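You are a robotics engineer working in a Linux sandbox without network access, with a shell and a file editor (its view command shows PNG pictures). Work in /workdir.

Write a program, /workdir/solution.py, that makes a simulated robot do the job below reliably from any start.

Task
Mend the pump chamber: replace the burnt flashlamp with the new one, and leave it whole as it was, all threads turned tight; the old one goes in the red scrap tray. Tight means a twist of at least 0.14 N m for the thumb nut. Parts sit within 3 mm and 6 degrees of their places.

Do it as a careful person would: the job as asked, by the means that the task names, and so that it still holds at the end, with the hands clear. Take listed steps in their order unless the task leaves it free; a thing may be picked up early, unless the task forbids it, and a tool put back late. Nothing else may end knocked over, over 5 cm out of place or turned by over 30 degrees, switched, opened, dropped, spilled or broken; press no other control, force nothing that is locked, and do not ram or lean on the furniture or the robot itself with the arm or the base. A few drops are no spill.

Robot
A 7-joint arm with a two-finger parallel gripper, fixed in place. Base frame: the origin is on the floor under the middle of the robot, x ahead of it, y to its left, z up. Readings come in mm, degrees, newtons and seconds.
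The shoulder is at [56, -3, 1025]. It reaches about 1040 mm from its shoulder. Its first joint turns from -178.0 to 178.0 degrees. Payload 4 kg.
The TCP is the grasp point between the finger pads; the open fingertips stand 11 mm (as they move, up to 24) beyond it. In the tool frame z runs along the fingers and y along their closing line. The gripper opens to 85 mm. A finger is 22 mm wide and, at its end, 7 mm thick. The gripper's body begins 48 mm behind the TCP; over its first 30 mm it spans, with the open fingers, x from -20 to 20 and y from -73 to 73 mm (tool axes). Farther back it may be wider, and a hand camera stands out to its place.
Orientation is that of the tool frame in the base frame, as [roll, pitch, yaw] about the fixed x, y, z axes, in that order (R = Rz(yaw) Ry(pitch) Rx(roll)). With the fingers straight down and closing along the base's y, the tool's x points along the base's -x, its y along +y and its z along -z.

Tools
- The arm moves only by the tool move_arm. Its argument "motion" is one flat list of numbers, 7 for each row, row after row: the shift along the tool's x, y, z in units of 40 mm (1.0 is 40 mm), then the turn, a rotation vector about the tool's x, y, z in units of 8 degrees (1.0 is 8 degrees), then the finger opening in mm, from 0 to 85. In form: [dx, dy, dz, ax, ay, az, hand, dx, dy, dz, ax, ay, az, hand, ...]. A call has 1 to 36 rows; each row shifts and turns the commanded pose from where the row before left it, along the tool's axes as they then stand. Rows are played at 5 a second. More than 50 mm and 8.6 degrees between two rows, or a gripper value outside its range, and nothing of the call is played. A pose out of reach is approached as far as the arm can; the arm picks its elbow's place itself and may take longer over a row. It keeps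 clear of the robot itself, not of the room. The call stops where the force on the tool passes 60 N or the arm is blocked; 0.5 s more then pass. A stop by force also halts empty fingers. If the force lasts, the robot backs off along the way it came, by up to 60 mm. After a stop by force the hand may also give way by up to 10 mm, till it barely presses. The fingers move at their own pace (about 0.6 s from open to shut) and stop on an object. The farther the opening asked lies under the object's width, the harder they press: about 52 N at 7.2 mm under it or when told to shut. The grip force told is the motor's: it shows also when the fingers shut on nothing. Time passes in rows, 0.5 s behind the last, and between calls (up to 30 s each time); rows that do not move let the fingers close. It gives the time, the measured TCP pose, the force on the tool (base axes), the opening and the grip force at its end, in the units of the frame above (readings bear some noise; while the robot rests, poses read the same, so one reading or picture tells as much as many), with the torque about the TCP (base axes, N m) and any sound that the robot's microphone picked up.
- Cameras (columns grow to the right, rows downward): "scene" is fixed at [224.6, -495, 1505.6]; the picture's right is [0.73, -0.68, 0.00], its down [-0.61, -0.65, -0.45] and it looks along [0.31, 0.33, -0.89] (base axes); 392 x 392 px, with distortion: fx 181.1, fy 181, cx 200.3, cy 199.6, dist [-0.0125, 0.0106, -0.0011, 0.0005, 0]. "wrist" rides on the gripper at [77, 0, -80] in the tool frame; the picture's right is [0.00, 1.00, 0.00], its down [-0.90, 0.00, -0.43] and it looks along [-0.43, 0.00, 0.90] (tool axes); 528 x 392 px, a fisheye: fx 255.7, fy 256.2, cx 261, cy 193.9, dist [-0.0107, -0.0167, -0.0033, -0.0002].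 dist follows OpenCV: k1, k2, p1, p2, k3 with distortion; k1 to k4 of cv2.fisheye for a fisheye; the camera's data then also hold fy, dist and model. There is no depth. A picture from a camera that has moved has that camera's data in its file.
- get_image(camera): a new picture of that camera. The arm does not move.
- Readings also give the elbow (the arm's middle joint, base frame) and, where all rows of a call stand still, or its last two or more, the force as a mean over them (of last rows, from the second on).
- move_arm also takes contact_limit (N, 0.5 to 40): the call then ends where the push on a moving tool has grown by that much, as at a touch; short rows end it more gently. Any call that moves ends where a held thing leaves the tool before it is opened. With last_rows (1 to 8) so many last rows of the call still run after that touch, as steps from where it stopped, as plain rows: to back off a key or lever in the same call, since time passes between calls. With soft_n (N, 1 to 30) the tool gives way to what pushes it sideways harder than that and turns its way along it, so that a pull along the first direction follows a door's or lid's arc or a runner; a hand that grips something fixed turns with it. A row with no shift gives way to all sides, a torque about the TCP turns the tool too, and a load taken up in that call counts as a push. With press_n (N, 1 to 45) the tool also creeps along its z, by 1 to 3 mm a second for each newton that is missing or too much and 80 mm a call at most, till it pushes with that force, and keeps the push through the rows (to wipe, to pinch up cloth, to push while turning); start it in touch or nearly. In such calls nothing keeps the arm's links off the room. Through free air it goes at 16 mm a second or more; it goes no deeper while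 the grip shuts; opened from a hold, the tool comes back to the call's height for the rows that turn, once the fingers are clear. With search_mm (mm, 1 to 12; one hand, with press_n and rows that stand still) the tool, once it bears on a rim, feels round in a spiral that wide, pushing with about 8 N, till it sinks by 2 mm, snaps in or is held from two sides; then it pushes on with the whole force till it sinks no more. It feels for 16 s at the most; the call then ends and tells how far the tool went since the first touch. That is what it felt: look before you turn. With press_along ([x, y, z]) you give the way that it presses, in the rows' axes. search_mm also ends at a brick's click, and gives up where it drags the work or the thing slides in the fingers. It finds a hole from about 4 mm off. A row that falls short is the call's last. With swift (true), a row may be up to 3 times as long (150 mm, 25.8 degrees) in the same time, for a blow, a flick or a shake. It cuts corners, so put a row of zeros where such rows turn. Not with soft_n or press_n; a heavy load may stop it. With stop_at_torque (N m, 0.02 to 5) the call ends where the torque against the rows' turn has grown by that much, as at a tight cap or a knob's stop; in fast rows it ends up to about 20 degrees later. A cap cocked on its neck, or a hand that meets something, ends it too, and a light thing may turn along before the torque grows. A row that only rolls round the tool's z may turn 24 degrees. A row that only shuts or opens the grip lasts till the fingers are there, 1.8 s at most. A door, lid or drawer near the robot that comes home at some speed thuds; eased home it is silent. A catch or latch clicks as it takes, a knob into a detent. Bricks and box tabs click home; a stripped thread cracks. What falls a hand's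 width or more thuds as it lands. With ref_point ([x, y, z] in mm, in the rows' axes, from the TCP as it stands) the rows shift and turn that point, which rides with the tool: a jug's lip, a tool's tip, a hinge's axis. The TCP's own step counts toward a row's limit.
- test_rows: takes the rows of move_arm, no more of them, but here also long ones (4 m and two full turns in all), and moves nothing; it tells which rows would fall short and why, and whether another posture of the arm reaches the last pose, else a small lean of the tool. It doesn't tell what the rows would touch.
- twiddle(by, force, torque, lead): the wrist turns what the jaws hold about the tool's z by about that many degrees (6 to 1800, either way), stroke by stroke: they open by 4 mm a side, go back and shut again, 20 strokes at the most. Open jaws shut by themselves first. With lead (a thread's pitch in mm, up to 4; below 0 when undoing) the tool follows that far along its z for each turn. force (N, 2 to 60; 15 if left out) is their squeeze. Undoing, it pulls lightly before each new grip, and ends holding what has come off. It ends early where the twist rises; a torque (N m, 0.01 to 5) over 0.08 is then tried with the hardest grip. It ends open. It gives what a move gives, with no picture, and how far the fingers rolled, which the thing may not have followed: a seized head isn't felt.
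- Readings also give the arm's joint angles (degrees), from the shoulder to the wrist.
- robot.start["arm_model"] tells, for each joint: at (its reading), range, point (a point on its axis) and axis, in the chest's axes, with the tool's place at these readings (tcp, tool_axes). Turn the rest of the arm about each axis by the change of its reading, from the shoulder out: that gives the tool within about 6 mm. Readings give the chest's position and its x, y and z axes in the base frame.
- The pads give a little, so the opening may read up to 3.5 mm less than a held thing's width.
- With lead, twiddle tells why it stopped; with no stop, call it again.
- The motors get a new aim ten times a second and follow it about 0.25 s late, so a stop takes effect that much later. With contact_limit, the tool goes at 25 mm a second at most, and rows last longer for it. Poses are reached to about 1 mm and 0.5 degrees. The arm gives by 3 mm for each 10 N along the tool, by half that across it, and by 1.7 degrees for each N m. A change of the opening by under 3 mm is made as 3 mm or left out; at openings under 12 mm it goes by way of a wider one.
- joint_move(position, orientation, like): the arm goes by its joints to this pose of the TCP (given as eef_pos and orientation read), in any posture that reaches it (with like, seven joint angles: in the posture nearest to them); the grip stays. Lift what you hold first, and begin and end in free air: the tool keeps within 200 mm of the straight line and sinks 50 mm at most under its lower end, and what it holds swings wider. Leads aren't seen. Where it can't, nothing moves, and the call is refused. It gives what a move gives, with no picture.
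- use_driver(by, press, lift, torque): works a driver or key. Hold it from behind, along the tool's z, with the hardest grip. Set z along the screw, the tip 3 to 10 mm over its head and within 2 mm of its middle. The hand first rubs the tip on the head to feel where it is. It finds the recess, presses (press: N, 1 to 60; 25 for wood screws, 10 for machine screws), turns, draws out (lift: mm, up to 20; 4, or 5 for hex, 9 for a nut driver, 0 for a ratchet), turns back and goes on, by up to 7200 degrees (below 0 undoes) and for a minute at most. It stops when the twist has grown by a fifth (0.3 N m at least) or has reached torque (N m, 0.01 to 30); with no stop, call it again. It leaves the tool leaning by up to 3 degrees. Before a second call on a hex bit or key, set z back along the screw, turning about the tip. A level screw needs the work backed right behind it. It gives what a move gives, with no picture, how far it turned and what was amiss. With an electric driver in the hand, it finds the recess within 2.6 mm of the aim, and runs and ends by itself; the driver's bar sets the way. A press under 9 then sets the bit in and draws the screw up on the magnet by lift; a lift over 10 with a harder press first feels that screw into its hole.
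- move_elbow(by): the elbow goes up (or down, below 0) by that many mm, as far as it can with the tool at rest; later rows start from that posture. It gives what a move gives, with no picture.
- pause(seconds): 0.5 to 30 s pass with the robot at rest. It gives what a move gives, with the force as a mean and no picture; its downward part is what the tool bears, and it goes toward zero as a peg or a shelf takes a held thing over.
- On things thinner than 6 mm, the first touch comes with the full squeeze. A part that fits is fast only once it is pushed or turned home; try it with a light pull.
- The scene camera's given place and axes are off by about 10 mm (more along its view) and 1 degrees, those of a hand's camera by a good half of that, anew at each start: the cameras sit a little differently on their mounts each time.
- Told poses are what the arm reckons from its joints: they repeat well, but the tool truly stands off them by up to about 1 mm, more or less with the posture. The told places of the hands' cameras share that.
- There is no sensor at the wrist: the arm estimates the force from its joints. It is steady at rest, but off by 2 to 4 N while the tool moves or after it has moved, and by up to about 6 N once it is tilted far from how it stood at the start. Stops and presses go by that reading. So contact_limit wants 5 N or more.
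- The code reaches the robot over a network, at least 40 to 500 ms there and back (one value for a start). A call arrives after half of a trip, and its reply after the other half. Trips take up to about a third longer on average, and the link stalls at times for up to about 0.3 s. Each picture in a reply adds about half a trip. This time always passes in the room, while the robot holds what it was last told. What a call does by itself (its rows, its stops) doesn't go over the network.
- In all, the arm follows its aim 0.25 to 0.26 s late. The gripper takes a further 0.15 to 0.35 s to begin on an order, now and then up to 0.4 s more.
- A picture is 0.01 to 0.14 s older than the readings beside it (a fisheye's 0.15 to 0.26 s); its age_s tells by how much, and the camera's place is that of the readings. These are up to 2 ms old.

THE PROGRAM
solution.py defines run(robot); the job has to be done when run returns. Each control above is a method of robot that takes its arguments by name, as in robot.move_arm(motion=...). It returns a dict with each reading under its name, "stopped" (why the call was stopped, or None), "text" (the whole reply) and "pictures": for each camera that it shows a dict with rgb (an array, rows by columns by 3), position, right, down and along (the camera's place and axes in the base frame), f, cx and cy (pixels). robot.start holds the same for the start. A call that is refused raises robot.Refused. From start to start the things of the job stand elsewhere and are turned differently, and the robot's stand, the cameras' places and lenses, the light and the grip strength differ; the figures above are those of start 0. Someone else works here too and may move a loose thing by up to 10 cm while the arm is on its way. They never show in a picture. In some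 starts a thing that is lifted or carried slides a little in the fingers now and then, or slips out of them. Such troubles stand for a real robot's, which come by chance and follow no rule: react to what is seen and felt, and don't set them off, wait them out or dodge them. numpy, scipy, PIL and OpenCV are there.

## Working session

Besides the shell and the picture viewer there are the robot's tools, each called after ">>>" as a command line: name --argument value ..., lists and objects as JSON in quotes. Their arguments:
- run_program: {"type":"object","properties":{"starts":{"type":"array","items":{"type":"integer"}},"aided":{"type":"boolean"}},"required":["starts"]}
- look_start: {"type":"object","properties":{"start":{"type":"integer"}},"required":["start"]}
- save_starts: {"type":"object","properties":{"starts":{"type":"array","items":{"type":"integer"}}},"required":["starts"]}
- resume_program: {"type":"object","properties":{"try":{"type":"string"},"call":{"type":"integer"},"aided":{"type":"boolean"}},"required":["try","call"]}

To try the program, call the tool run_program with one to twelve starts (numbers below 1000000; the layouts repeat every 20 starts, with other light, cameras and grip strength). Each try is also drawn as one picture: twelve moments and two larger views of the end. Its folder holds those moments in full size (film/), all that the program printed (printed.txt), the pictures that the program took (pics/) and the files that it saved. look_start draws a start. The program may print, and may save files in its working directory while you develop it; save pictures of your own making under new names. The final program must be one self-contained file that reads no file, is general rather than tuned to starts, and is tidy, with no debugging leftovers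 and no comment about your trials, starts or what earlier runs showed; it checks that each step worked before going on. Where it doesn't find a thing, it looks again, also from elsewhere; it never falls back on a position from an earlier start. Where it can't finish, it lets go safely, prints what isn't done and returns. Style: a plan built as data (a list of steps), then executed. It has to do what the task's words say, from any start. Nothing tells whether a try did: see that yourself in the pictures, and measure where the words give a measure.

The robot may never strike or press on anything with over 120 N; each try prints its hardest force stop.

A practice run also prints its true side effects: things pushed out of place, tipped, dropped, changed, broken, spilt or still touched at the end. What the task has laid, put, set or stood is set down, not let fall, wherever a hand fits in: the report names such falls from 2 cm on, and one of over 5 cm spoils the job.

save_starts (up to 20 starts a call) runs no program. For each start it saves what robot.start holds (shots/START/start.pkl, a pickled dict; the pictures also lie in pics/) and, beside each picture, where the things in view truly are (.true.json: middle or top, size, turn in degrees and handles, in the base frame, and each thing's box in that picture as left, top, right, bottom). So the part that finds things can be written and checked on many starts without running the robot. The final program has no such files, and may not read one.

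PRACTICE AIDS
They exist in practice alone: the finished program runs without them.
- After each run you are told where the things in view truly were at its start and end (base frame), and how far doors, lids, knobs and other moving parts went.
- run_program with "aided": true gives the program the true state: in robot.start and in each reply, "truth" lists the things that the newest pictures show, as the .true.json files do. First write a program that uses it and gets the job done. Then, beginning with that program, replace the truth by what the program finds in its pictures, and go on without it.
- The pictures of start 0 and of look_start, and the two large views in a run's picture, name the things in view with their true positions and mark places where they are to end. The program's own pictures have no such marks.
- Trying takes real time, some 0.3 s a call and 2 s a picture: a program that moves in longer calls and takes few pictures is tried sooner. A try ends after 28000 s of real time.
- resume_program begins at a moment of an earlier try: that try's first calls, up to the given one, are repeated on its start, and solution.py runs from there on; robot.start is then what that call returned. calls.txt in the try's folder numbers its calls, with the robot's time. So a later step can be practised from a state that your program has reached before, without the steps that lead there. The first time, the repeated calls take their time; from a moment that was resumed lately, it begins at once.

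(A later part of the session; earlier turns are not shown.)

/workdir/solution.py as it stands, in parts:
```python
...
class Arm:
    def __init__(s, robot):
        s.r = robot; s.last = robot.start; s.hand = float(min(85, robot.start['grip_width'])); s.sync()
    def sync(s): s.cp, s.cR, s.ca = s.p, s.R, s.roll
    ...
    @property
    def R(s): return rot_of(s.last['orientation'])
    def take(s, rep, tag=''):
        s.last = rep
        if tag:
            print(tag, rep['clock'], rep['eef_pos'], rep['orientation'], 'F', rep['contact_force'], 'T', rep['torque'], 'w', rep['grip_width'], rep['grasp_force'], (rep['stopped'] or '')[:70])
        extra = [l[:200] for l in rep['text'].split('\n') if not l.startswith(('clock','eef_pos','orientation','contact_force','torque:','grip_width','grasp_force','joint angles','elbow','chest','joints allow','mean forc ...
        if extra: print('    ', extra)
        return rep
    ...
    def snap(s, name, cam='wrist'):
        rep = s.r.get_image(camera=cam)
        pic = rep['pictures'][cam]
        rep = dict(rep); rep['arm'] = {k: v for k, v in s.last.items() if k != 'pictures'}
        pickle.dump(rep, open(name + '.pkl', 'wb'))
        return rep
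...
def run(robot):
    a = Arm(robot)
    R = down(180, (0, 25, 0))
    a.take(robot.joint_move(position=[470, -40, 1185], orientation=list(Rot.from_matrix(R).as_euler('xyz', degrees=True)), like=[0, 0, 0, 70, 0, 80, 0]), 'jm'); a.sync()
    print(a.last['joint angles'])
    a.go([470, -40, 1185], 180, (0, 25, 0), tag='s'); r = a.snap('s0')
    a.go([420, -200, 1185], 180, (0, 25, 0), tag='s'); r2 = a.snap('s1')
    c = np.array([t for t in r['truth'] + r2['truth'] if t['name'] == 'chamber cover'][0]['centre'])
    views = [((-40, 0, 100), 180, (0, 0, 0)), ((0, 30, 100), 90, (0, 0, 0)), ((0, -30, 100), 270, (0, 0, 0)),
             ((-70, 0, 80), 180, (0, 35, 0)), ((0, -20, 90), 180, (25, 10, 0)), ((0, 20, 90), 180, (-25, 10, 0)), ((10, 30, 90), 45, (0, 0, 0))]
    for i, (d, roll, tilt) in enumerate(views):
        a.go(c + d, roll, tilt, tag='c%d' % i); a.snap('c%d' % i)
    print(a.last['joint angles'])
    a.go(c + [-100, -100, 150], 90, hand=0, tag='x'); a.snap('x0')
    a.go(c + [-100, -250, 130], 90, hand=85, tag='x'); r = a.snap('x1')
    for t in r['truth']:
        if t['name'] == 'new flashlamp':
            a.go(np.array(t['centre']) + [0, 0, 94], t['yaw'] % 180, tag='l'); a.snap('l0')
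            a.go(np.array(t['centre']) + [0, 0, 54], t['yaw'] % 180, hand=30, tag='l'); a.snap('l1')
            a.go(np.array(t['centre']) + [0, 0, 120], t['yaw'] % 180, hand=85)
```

```bash
cd /workdir && python - <<'E'
import pickle,numpy as np
for s in (0,1,5,12):
    d=pickle.load(open(f'shots/{s}/start.pkl','rb'))
    m=d['arm_model']; P=np.array(m['point'])
    print(s,d['chest position'],d['eef_pos'],P[:2].round(1).tolist(), np.linalg.norm(np.diff(np.vstack([P,m['tcp']]),axis=0),axis=1).round(1))
E
cat > dev/a1.py <<'E'
import numpy as np, cv2, pickle
from scipy.spatial.transform import Rotation as Rot
LOG = open('log.txt', 'w')
def log(*a): print(*a, file=LOG, flush=True)
def rz(a): return Rot.from_euler('z', a, degrees=True).as_matrix()
def down(roll, tilt=(0, 0, 0)): return rz(roll) @ np.diag([-1.0, 1.0, -1.0]) @ Rot.from_rotvec(tilt, degrees=True).as_matrix()
class Fail(Exception): pass
class Arm:
    def __init__(s, robot):
        s.r = robot; s.last = robot.start; s.hand = 85.0; s.n = 0; s.known = {}; s.held = None
    @property
    def p(s): return np.array(s.last['eef_pos'], float)
    @property
    def R(s): return Rot.from_euler('xyz', s.last['orientation'], degrees=True).as_matrix()
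    @property
    def roll(s):
        p, R = s.p, s.R
        psi = np.degrees(np.arctan2(-R[0, 1], R[1, 1])); az = np.degrees(np.arctan2(p[1], p[0] - 60))
        return psi + 360 * np.round((s.last['joint angles'][6] + 180 + az - psi) / 360)
    def take(s, rep, tag=''):
        s.last = rep
        extra = [l[:200] for l in rep['text'].split('\n') if not l.startswith(('clock','eef_pos','orientation','contact_force','torque:','grip_width','grasp_force','joint angles','elbow','chest','joints allow','mean force','stopped'))]
        log(tag, rep['clock'], rep['eef_pos'], rep['orientation'], 'F', rep['contact_force'], 'T', rep['torque'], 'w', rep['grip_width'], rep['grasp_force'], (rep['stopped'] or '')[:120], extra or '')
        return rep
    def rows(s, p, a1, T1, step, turn=8.0):
        p0, R0, a0 = s.p, s.R, s.roll
        T0 = Rot.from_matrix(down(a0).T @ R0).as_rotvec(degrees=True); T1 = np.array(T1, float)
        n = int(max(1, np.ceil(np.linalg.norm(p - p0) / step), np.ceil(np.hypot(a1 - a0, np.linalg.norm(T1 - T0)) / turn)))
        out = []; Ri = R0
        for i in range(1, n + 1):
            Rn = down(a0 + (a1 - a0) * i / n, T0 + (T1 - T0) * i / n)
            out.append(list(Ri.T @ (p - p0) / n / 40) + list(np.degrees(Rot.from_matrix(Ri.T @ Rn).as_rotvec()) / 8) + [s.hand]); Ri = Rn
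        return out
    def play(s, rows, tag='', **kw):
        for i in range(0, len(rows), 36):
            rep = s.take(s.r.move_arm(motion=[float(v) for r in rows[i:i+36] for v in r], **kw), tag)
            if rep['stopped']: break
        return rep
    def go(s, p, roll=None, tilt=(0, 0, 0), hand=None, step=40.0, still=1, tag='go', **kw):
        if hand is not None: s.hand = hand
        return s.play(s.rows(np.array(p, float), s.roll if roll is None else roll, tilt, step) + [[0]*6+[s.hand]]*still, tag, **kw)
    def shift(s, d, step=40.0, still=1, tag='shift', **kw):
        n = int(max(1, np.ceil(np.linalg.norm(d) / step)))
        return s.play([list(s.R.T @ np.array(d, float) / n / 40) + [0, 0, 0, s.hand]] * n + [[0]*6+[s.hand]]*still, tag, **kw)
    def grip(s, hand):
        s.hand = hand
        return s.play([[0]*6+[hand]], 'grip')
    def snap(s, name):
        rep = dict(s.r.get_image(camera='wrist')); rep['arm'] = {k: v for k, v in s.last.items() if k != 'pictures'}
        s.n += 1
        pickle.dump(rep, open('%03d_%s.pkl' % (s.n, name), 'wb'))
        log('  pic %03d_%s' % (s.n, name))
        for t in rep['truth']:
            c = t.get('centre', t.get('top')); st = (t['name'], tuple(c), t.get('yaw'), t.get('tilt'))
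            if st not in s.known:
                s.known[st] = 1; log('       ', st, 'rel', (np.array(c) - s.p).round(1))
        s.truth = rep['truth']
        return rep
    def find(s, name, near=None):
        ts = [t for t in s.truth if name in t['name']]
        if not ts: return None
        c = [np.array(t.get('centre', t.get('top')), float) for t in ts]
        i = 0 if near is None else int(np.argmin([np.linalg.norm((x - near)[:2]) for x in c]))
        return c[i], ts[i]['yaw'] % 180, ts[i].get('tilt', 0)

def corners(x, y, yaw, hl, hw):
    return np.array([x, y]) + np.array([[hl, hw], [hl, -hw], [-hl, -hw], [-hl, hw]]) @ rz(yaw)[:2, :2].T
def gap(a, b):
    best = -1e9
    for q in (a, b):
        for e in (q[1] - q[0], q[2] - q[1]):
            e = e / np.linalg.norm(e); pa, pb = a @ e, b @ e
            best = max(best, pa.min() - pb.max(), pb.min() - pa.max())
    return best
# name: length, width, height, TCP above the foot, opening, closed, along, seat foot
PARTS = {'nut': (22, 22, 21, 27, 40, 10), 'cover': (216, 57, 48, 42, 75, 45), 'hood': (96, 40, 40, 43, 54, 30), 'clip': (18, 32, 28, 35, 46, 20), 'lamp': (154, 12, 12, 26, 30, 6)}
def outline(kind, x, y, yaw):
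    L, W, H, g, op, cl = PARTS[kind]; z = 900 + g
    cam = np.array([x, y]) + rz(yaw)[:2, :2] @ [-65, 0]
    return [(corners(x, y, yaw, L / 2, W / 2), 900), (corners(x, y, yaw, 12, op / 2 + 14), z - 24), (corners(x, y, yaw, 20, op / 2 + 35), z + 5),
            (corners(x, y, yaw, 24, 75), z + 25), (corners(cam[0], cam[1], yaw, 40, 28), z + 55)]
def park(kind, c, things):
    L, W, H = PARTS[kind][:3]; best = None
    for X in np.arange(-170, 41, 5):
        for Y in np.arange(-460, 111, 10):
            if X - W / 2 < -185 or Y + L / 2 > 118: continue
            x, y = c[0] + X, c[1] + Y
            cost = np.hypot(X, Y * 0.6) + 1.5 * max(0, -150 - X) + 1.5 * max(0, Y + L / 2 - 80)
            if kind == 'cover': cost = np.hypot(X + 150, Y * 0.6)
            if best is not None and cost >= best[0]: continue
            mine = outline(kind, x, y, 90); box = corners(x, y, 90, L / 2, W / 2)
            g = min(gap(q, b) for q, z in mine for b, top, _ in things if z < top + 3)
            for b, top, hand in things:
                for q, z in hand:
                    if z < 900 + H + 3: g = min(g, gap(q, box))
            if g < 4: continue
            cost += 4 * max(0, 15 - g)
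            if best is None or cost < best[0]: best = (cost, x, y, g)
    log('park', kind, best, None if best is None else (best[1] - c[0], best[2] - c[1]))
    return np.array(best[1:3])

def run(robot):
    try: job(robot)
    except Fail as e: log('FAIL', e); print('FAIL', e)
def job(robot):
    a = Arm(robot)
    a.take(robot.joint_move(position=[470, -40, 1185], orientation=list(Rot.from_matrix(down(180, (0, 25, 0))).as_euler('xyz', degrees=True)), like=[0, 0, 0, 70, 0, 80, 0]), 'jm')
    a.snap('s0'); c = a.find('chamber cover')[0]
    a.go([c[0] - 170, c[1] - 190, 1150], 180, (0, 25, 0)); a.snap('s1')
    tray, rest, lamp = a.find('scrap tray'), a.find('lamp rest'), a.find('new flashlamp')
    things = [(corners(c[0] + 6, c[1], 90, 145, 42), 928, []), (corners(c[0], c[1], 90, 112, 30), 998, []),
              (corners(tray[0][0], tray[0][1], tray[1], 100, 45), 922, outline('lamp', tray[0][0], tray[0][1], tray[1])[1:]),
              (corners(rest[0][0], rest[0][1], rest[1], 86, 26), 932, outline('lamp', lamp[0][0], lamp[0][1], lamp[1])[1:]),
              (corners(c[0] + 110, c[1] - 180, 90, 10, 10), 1005, [])]
    spots = {}
    for name in ('cover', 'hood', 'clipA', 'clipB', 'nutA', 'nutB'):
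        kind = name.rstrip('AB'); p = spots[name] = park(kind, c, things)
        things.append((corners(p[0], p[1], 90, PARTS[kind][0] / 2, PARTS[kind][1] / 2), 901 + PARTS[kind][2], outline(kind, p[0], p[1], 90)[1:]))
    for i, (d, roll, tilt) in enumerate([((-70, 0, 80), 180, (0, 35, 0)), ((0, 20, 90), 180, (-25, 10, 0)), ((0, -20, 90), 180, (25, 10, 0)), ((0, -30, 100), 270, (0, 0, 0)), ((-40, 0, 100), 180, (0, 0, 0)), ((0, 30, 100), 90, (0, 0, 0))]):
        a.go(c + d, roll, tilt); a.snap('c%d' % i)
    TR = {'nut': 'thumb nut', 'cover': 'chamber cover', 'hood': 'hood', 'clip': 'clip', 'old': 'burnt flashlamp', 'new': 'new flashlamp'}
    seats = {'nutA': (99, 974), 'nutB': (-99, 974), 'cover': (0, 926), 'hood': (0, 926), 'clipA': (65, 940), 'clipB': (-65, 940), 'old': (0, 944), 'new': (0, 944)}
    HIGH = 1048
    def kind_of(name): return 'lamp' if name in ('old', 'new') else name.rstrip('AB')
    def over(p, roll, z, hand=None, tilt=(0, 0, 0), high=HIGH):
        if a.p[2] < high - 2 and np.linalg.norm(a.p[:2] - p[:2]) > 15: a.shift([0, 0, high - a.p[2]], still=0)
        a.go([p[0], p[1], max(z, high) if np.linalg.norm(a.p[:2] - p[:2]) > 15 else z], roll, tilt, hand=hand)
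        if abs(a.p[2] - z) > 3: a.go([p[0], p[1], z], roll, tilt)
    def pick(name, p, roll, foot):
        kind = kind_of(name); L, W, H, g, op, cl = PARTS[kind]; key = TR[name.rstrip('AB')]
        for k in range(3):
            over(p, roll, min(foot + g + 65, 1055), hand=85); a.snap(name + '_look')
            f = a.find(key, p)
            if f is None: raise Fail('not seen ' + name)
            moved = np.linalg.norm(f[0][:2] - p[:2]); p = f[0]
            if f[2] > 5: raise Fail('tilted ' + name)
            if kind != 'nut': roll = f[1]
            if moved < 8: break
            log('MOVED', name, moved)
        foot = p[2] - H / 2
        a.go([p[0], p[1], foot + H + 35], roll, hand=op); a.snap(name + '_near')
        r = a.go([p[0], p[1], foot + g], roll, step=10, contact_limit=10, tag='down')
        if r['stopped']: raise Fail('touch at pick ' + name)
        a.snap(name + '_open')
        if kind == 'nut' and foot > 950:
            for i in range(5):
                r = a.take(robot.twiddle(by=-1800, force=30, lead=-1.0), 'tw')
                if r['stopped']: break
            a.hand = cl
        else: a.grip(cl)
        a.snap(name + '_grip')
        a.shift([0, 0, 30], step=5, tag='lift'); a.snap(name + '_lift')
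        if a.last['grip_width'] < W - 4: raise Fail('lost ' + name)
    def put(name, p, roll, foot, entry, tilt=(0, 0, 0), seat=False):
        kind = kind_of(name); L, W, H, g, op, cl = PARTS[kind]; key = TR[name.rstrip('AB')]
        over(p, roll, entry + g + 20, tilt=tilt); a.snap(name + '_hover')
        if a.last['grip_width'] < W - 4: raise Fail('lost ' + name)
        f = a.find(key, a.p); d = f[0] - a.p
        if kind != 'nut': roll = roll + (a.roll - f[1] + 90) % 180 - 90
        q = np.array([p[0] - d[0], p[1] - d[1], foot + H / 2 - d[2]])
        if np.linalg.norm(d - [0, 0, H / 2 - g]) > 2.5 or f[2] > 2 + abs(tilt[0]): log('SLID', name, d, f)
        a.go(q + [0, 0, entry - foot + 5], roll, tilt, step=10); a.snap(name + '_entry')
        r = a.go(q - [0, 0, 8], roll, tilt, step=2, contact_limit=8 if kind == 'cover' else 6, tag='in'); a.snap(name + '_in')
        log('  height error', name, a.p[2] - q[2])
        if seat and a.p[2] - q[2] > 3: raise Fail('early touch ' + name)
        if seat and kind == 'clip':
            for n in (15, 25, 35):
                r = a.play([[0]*6+[a.hand]] * 8, 'press%d' % n, press_n=n)
                if 'snap' in r['text']: break
            else: log('NO SNAP')
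        if seat and kind == 'nut':
            for i in range(6):
                r = a.take(robot.twiddle(by=1800, force=30, lead=1.0, torque=0.25), 'tw')
                if r['stopped']: break
            a.hand = op
        else: a.grip(op)
        a.snap(name + '_free')
        a.shift([0, 0, 35], step=10); over(p, roll, min(foot + g + 65, 1055), hand=85, tilt=tilt); a.snap(name + '_done')
    def seat(name): return np.array([c[0], c[1] + seats[name][0], seats[name][1]])
    for name in ('nutB', 'nutA', 'cover', 'hood', 'clipA', 'clipB'):
        log('=== off', name)
        pick(name, seat(name), 90, seats[name][1]); put(name, spots[name], 90, 901, 901)
    log('=== old')
    a.go([c[0] - 170, c[1] - 190, 1150], 180, (0, 25, 0), hand=85); a.snap('s2'); tray, lamp = a.find('scrap tray'), a.find('new flashlamp')
    pick('old', seat('old'), 90, 944)
    for k in range(2):
        lean = 0
        for lean in range(0, 40, 5):
            w = np.array([tray[0][0], tray[0][1], 1020]) - 310 * down(tray[1], (lean, 0, 0))[:, 2]
            w2 = np.array([tray[0][0], tray[0][1], 1020]) - 310 * down(tray[1], (-lean, 0, 0))[:, 2]
            if min(np.linalg.norm(w - [60, 0, 1025]), np.linalg.norm(w2 - [60, 0, 1025])) < 722: break
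        tilt = (lean if np.linalg.norm(w - [60, 0, 1025]) < np.linalg.norm(w2 - [60, 0, 1025]) else -lean, 0, 0)
        log('lean', tilt)
        over(tray[0], tray[1], 1000, tilt=tilt, high=1020); a.snap('tray'); t2 = a.find('scrap tray')
        if np.linalg.norm(t2[0] - tray[0]) < 3: break
        log('MOVED tray'); tray = t2
    put('old', tray[0], tray[1], 904, 910, tilt)
    log('=== new')
    pick('new', lamp[0], lamp[1], 920); put('new', seat('new'), 90, 944, 962, seat=True)
    for name, entry in (('clipA', 960), ('clipB', 960), ('hood', 968), ('cover', 997), ('nutA', 997), ('nutB', 997)):
        log('=== on', name)
        pick(name, spots[name], 90, 901); put(name, seat(name), 90, 980 if 'nut' in name else seats[name][1], entry, seat=True)
    r = robot.test_rows(motion=[0, 0, 0, 0, 0, 0, 85, 0, -10, 0, 0, 0, 0, 85]); log(r)
    a.go([c[0] - 170, c[1] - 190, 1150], 180, (0, 25, 0), hand=85); a.snap('s3')
    log('DONE')
E
cp dev/a1.py solution.py; python - <<'E'
import os,time
os.chdir('/tmp')
import sys; sys.path.insert(0,'/workdir/dev')
import a1, numpy as np
from a1 import *
a1.log=print
for c,tray,rest in [((560,-10),(-19,-290,-69),(-144,-288,-89)),((610,-110),(-108,4,73),(-7,-260,-115)),((560,-10),(-128,-8,-91),(-76,-279,-65))]:
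    c=np.array(c); t=time.time()
    things = [(corners(c[0] + 6, c[1], 90, 145, 42), 928, []), (corners(c[0], c[1], 90, 112, 30), 998, []),
      (corners(c[0]+tray[0],c[1]+tray[1],tray[2]%180,100,45),922,outline('lamp',c[0]+tray[0],c[1]+tray[1],tray[2]%180)[1:]),
      (corners(c[0]+rest[0],c[1]+rest[1],rest[2]%180,86,26),932,outline('lamp',c[0]+rest[0],c[1]+rest[1],rest[2]%180)[1:]),(corners(c[0] + 110, c[1] - 180, 90, 10, 10), 1005, [])]
    for name in ('cover', 'hood', 'clipA', 'clipB', 'nutA', 'nutB'):
        kind = name.rstrip('AB'); p = park(kind, c, things)
        things.append((corners(p[0], p[1], 90, PARTS[kind][0] / 2, PARTS[kind][1] / 2), 901 + PARTS[kind][2], outline(kind, p[0], p[1], 90)[1:]))
    print(time.time()-t)
E
grep -h "clip\|hood\|flashlamp" runs/007_start0/printed.txt | head -5
```

```text
0 [-0.0, 0.2, 1024.8] [258.6, -274.0, 1155.2] [[60.0, 0.0, -128.4], [55.7, -3.2, 0.0]] [128.5 210.4 210.5 208.5 106.  167.5 142. ]
1 [0.1, 0.3, 1024.7] [391.9, 240.3, 1155.2] [[60.0, 0.0, -128.4], [63.0, -4.5, 0.0]] [128.5 210.5 210.5 208.5 106.  167.5 142. ]
5 [0.0, 0.1, 1024.7] [376.6, -6.6, 1155.3] [[60.0, 0.0, -128.4], [55.1, 2.2, 0.0]] [128.5 210.5 210.5 208.5 106.  167.4 142.1]
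12 [-0.0, 0.0, 1024.8] [341.7, 307.8, 1196.4] [[60.0, 0.0, -128.4], [64.2, -3.4, 0.0]] [128.5 210.4 210.5 208.5 105.9 167.5 142. ]
park cover (np.float64(0.0), np.int64(410), np.int64(-10), np.float64(45.0)) (np.int64(-150), np.int64(0))
park hood (np.float64(170.6145619553671), np.int64(470), np.int64(-160), np.float64(4.166164664552866)) (np.int64(-90), np.int64(-150))
park clip (np.float64(254.41894583540747), np.int64(595), np.int64(-430), np.float64(16.25474546893986)) (np.int64(35), np.int64(-420))
park clip (np.float64(257.13265130044283), np.int64(475), np.int64(-410), np.float64(14.368722457259366)) (np.int64(-85), np.int64(-400))
park nut (np.float64(259.6206739783403), np.int64(390), np.int64(-150), np.float64(5.0)) (np.int64(-170), np.int64(-140))
park nut (np.float64(265.69907790581436), np.int64(530), np.int64(-450), np.float64(15.0)) (np.int64(-30), np.int64(-440))
14.18188738822937
park cover (np.float64(132.09466302617983), np.int64(455), np.int64(-330), np.float64(16.34022822908277)) (np.int64(-155), np.int64(-220))
park hood (np.float64(224.7420743875076), np.int64(645), np.int64(-480), np.float64(16.322897437624988)) (np.int64(35), np.int64(-370))
park clip (np.float64(123.88356225108029), np.int64(555), np.int64(-280), np.float64(13.0)) (np.int64(-55), np.int64(-170))
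park clip (np.float64(160.16407864998737), np.int64(550), np.int64(-310), np.float64(8.5)) (np.int64(-60), np.int64(-200))
park nut (np.float64(240.3767875648562), np.int64(555), np.int64(-500), np.float64(15.0)) (np.int64(-55), np.int64(-390))
park nut (np.float64(250.01799935204664), np.int64(495), np.int64(-480), np.float64(15.0)) (np.int64(-115), np.int64(-370))
13.81790828704834
park cover (np.float64(242.1652328473268), np.int64(590), np.int64(-280), np.float64(17.0)) (np.int64(30), np.int64(-270))
park hood (np.float64(240.11864981453868), np.int64(395), np.int64(-180), np.float64(9.090827027346961)) (np.int64(-165), np.int64(-170))
park clip (np.float64(148.6725810200841), np.int64(495), np.int64(-180), np.float64(8.069455509589915)) (np.int64(-65), np.int64(-170))
park clip (np.float64(238.94769302087852), np.int64(410), np.int64(-320), np.float64(15.563135093429366)) (np.int64(-150), np.int64(-310))
park nut (np.float64(252.0), np.int64(560), np.int64(-430), np.float64(22.0)) (np.int64(0), np.int64(-420))
park nut (np.float64(255.76551761330143), np.int64(490), np.int64(-420), np.float64(16.5)) (np.int64(-70), np.int64(-410))
18.131377935409546
hood 524.4 [560.1, -9.5, 969.5] [179.7, 0.1, -90.0] F [-0.6, 0.7, -0.8] T [-0.05, -0.19, -0.12] w 60.5 0.0 
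       reflector hood [559.0, -10.0, 946.0] -90.0 0 [926.0, 966.0]
       reflector hood [560.0, -10.0, 1026.0] -90.0 1 [1005.0, 1046.0]
       reflector hood [400.0, 55.0, 921.0] -90.0 0 [901.0, 941.0]
clip 555.6 [560.0, -74.8, 975.4] [180.0, 0.0, -89.9] F [-1.2, -1.8, 0.6] T [0.25, -0.3, -0.05] w 50.4 0.1 
```

```bash
cd /workdir && python - <<'E'
s=open('dev/a1.py').read()
i=s.index('def corners('); j=s.index('def run(robot)')
new='''def block(xy, yaw, hl, hw, lo, hi): return (np.array(xy, float)[..., :2], rz(yaw)[:2, :2].T, np.array([hl, hw]), lo, hi)
def gap(a, b):
    if a[3] >= b[4] or b[3] >= a[4]: return np.inf
    ax = np.vstack([a[1], b[1]])
    return (np.abs((a[0] - b[0]) @ ax.T) - np.abs(ax @ a[1].T) @ a[2] - np.abs(ax @ b[1].T) @ b[2]).max(-1)
PARTS = {'nut': (22, 22, 21, 27, 36, 10), 'cover': (216, 57, 48, 42, 72, 45), 'hood': (96, 40, 40, 43, 52, 30), 'clip': (18, 32, 28, 35, 44, 20), 'lamp': (154, 12, 12, 26, 28, 6)}
def hand_blocks(kind, xy, yaw, foot=900):
    g, op = PARTS[kind][3:5]; z = foot + g
    return [block(xy, yaw, 12, op / 2 + 13, z - 24, 2000), block(xy, yaw, 20, op / 2 + 33, z + 14, 2000), block(xy, yaw, 24, 75, z + 42, 2000),
            block(np.array(xy)[..., :2] + rz(yaw)[:2, 0] * -65, yaw, 40, 28, z + 55, 2000)]
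def body(kind, xy, yaw=90): return block(xy, yaw, PARTS[kind][0] / 2, PARTS[kind][1] / 2, 900, 901 + PARTS[kind][2])
def park(kind, c, solids, keep):
    L, W, H = PARTS[kind][:3]
    X, Y = [v.ravel() for v in np.meshgrid(np.arange(-185 + W / 2, 45, 2.0), np.arange(-480, 120 - L / 2, 2.0))]
    xy = np.c_[c[0] + X, c[1] + Y]; g = np.full(len(X), 99.0)
    for b in solids:
        for m in hand_blocks(kind, xy, 90): g = np.minimum(g, gap(m, b))
    for b in solids + keep: g = np.minimum(g, gap(body(kind, xy), b) - 4)
    cost = np.hypot(X, Y * 0.6) + 1.0 * np.maximum(0, -150 - X) + 1.0 * np.maximum(0, Y + L / 2 - 80)
    if kind == 'cover': cost = np.hypot(X + 156, (Y - 0) * 0.3)
    cost = cost + 5 * np.maximum(0, 10 - g) + 1e4 * (g < 2)
    i = np.argmin(cost); log('park', kind, X[i], Y[i], round(g[i], 1))
    return xy[i]
def plan_spots(c, tray, rest, lamp):
    fixed = [block([c[0] + 6, c[1]], 90, 145, 42, 900, 927), block(tray[0], tray[1], 100, 45, 900, 923), block(rest[0], rest[1], 86, 26, 900, 933), block([c[0] + 110, c[1] - 180], 90, 10, 10, 900, 1006)]
    fixed += [block([c[0], c[1] + y], 90, 12, 12, 900, 998) for y in (-99, 99)]
    shut = [block(c, 90, 108, 29, 900, 976)]; opened = [block(c, 90, 80, 21, 900, 970)]
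    keep = hand_blocks('lamp', tray[0], tray[1], 904) + hand_blocks('lamp', lamp[0], lamp[1], 920)
    sp = {}
    sp['cover'] = park('cover', c, fixed + opened, keep)
    on = [body('cover', sp['cover'])]
    for n in ('nutB', 'nutA'):
        sp[n] = park('nut', c, fixed + shut + on[1:], keep + on[:1] + hand_blocks('cover', sp['cover'], 90)); on.append(body('nut', sp[n]))
    for n in ('hood', 'clipA', 'clipB'):
        sp[n] = park(n.rstrip('AB'), c, fixed + opened + on, keep); on.append(body(n.rstrip('AB'), sp[n]))
    return sp

'''
s=s[:i]+new+s[j:]
i=s.index('    things = [(corners'); j=s.index('    for i, (d, roll, tilt)')
s=s[:i]+'    spots = plan_spots(c, tray, rest, lamp)\n'+s[j:]
s=s.replace("pick(name, spots[name], 90, 901); put(name, seat","pick(name, spots[name][:2], 90, 901); put(name, seat")
s=s.replace("np.linalg.norm((x - near)[:2])","np.linalg.norm(x[:2] - near[:2])")
s=s.replace("for name, entry in (('clipA', 960), ('clipB', 960)","for name, entry in (('clipB', 960), ('clipA', 960)")
open('dev/a1.py','w').write(s)
E
cp dev/a1.py solution.py; cd /tmp; python - <<'E'
import os,time
import sys; sys.path.insert(0,'/workdir/dev')
import a1, numpy as np
from a1 import *
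a1.log=lambda *a: print(*a[1:],end=' | ')
for c,tray,rest in [((560,-10),(-19,-290,-69),(-144,-288,-89)),((610,-110),(-108,4,73),(-7,-260,-115)),((560,-10),(-128,-8,-91),(-76,-279,-65)),((560,-10),(-18,-276,-109),(-140,-259,-90)),((560,-10),(11,-275,-91),(-127,-266,-84))]:
    c=np.array(c); t=time.time()
    plan_spots(c,(c+tray[:2],tray[2]%180),(c+rest[:2],rest[2]%180),(c+rest[:2],rest[2]%180))
    print(round(time.time()-t,2))
E
python - <<'E'
import pickle
print([t['name'] for t in pickle.load(open('/workdir/runs/007_start0/l0.pkl','rb'))['truth']])
E
```

```text
cover -156.5 0.0 66.5 | nut -78.0 -146.0 11.0 | nut 6.0 -164.0 4.0 | hood -85.0 0.0 4.0 | clip -89.0 -64.0 2.0 | clip -89.0 68.0 2.0 | 0.68
cover -156.5 -218.0 10.9 | nut -42.0 -170.0 10.0 | nut -94.0 -146.0 10.0 | hood -83.0 -216.0 6.0 | clip -89.0 -120.0 2.0 | clip 43.0 -326.0 10.4 | 0.67
cover -156.5 -370.0 9.9 | nut 0.0 -170.0 10.0 | nut -78.0 -146.0 11.0 | hood -1.0 -244.0 11.0 | clip -51.0 -174.0 4.0 | clip -135.0 -132.0 10.8 | 0.67
cover -156.5 0.0 61.0 | nut -78.0 -146.0 11.0 | nut -108.0 -32.0 4.0 | hood -85.0 36.0 4.0 | clip -79.0 -60.0 3.0 | clip -89.0 -84.0 2.0 | 0.66
cover -156.5 0.0 66.5 | nut -78.0 -146.0 11.0 | nut -108.0 -32.0 4.0 | hood -85.0 36.0 4.0 | clip -79.0 -60.0 3.0 | clip -89.0 -84.0 2.0 | 0.65
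['new flashlamp', 'reflector hood', 'chamber cover', 'contact clip', 'thumb nut', 'contact clip', 'thumb nut', 'burnt flashlamp', 'red scrap tray', 'laser safety glasses', 'long steel post', 'short steel post', 'scrap tray', 'lamp rest', 'laser power knob', 'laser switch']
```

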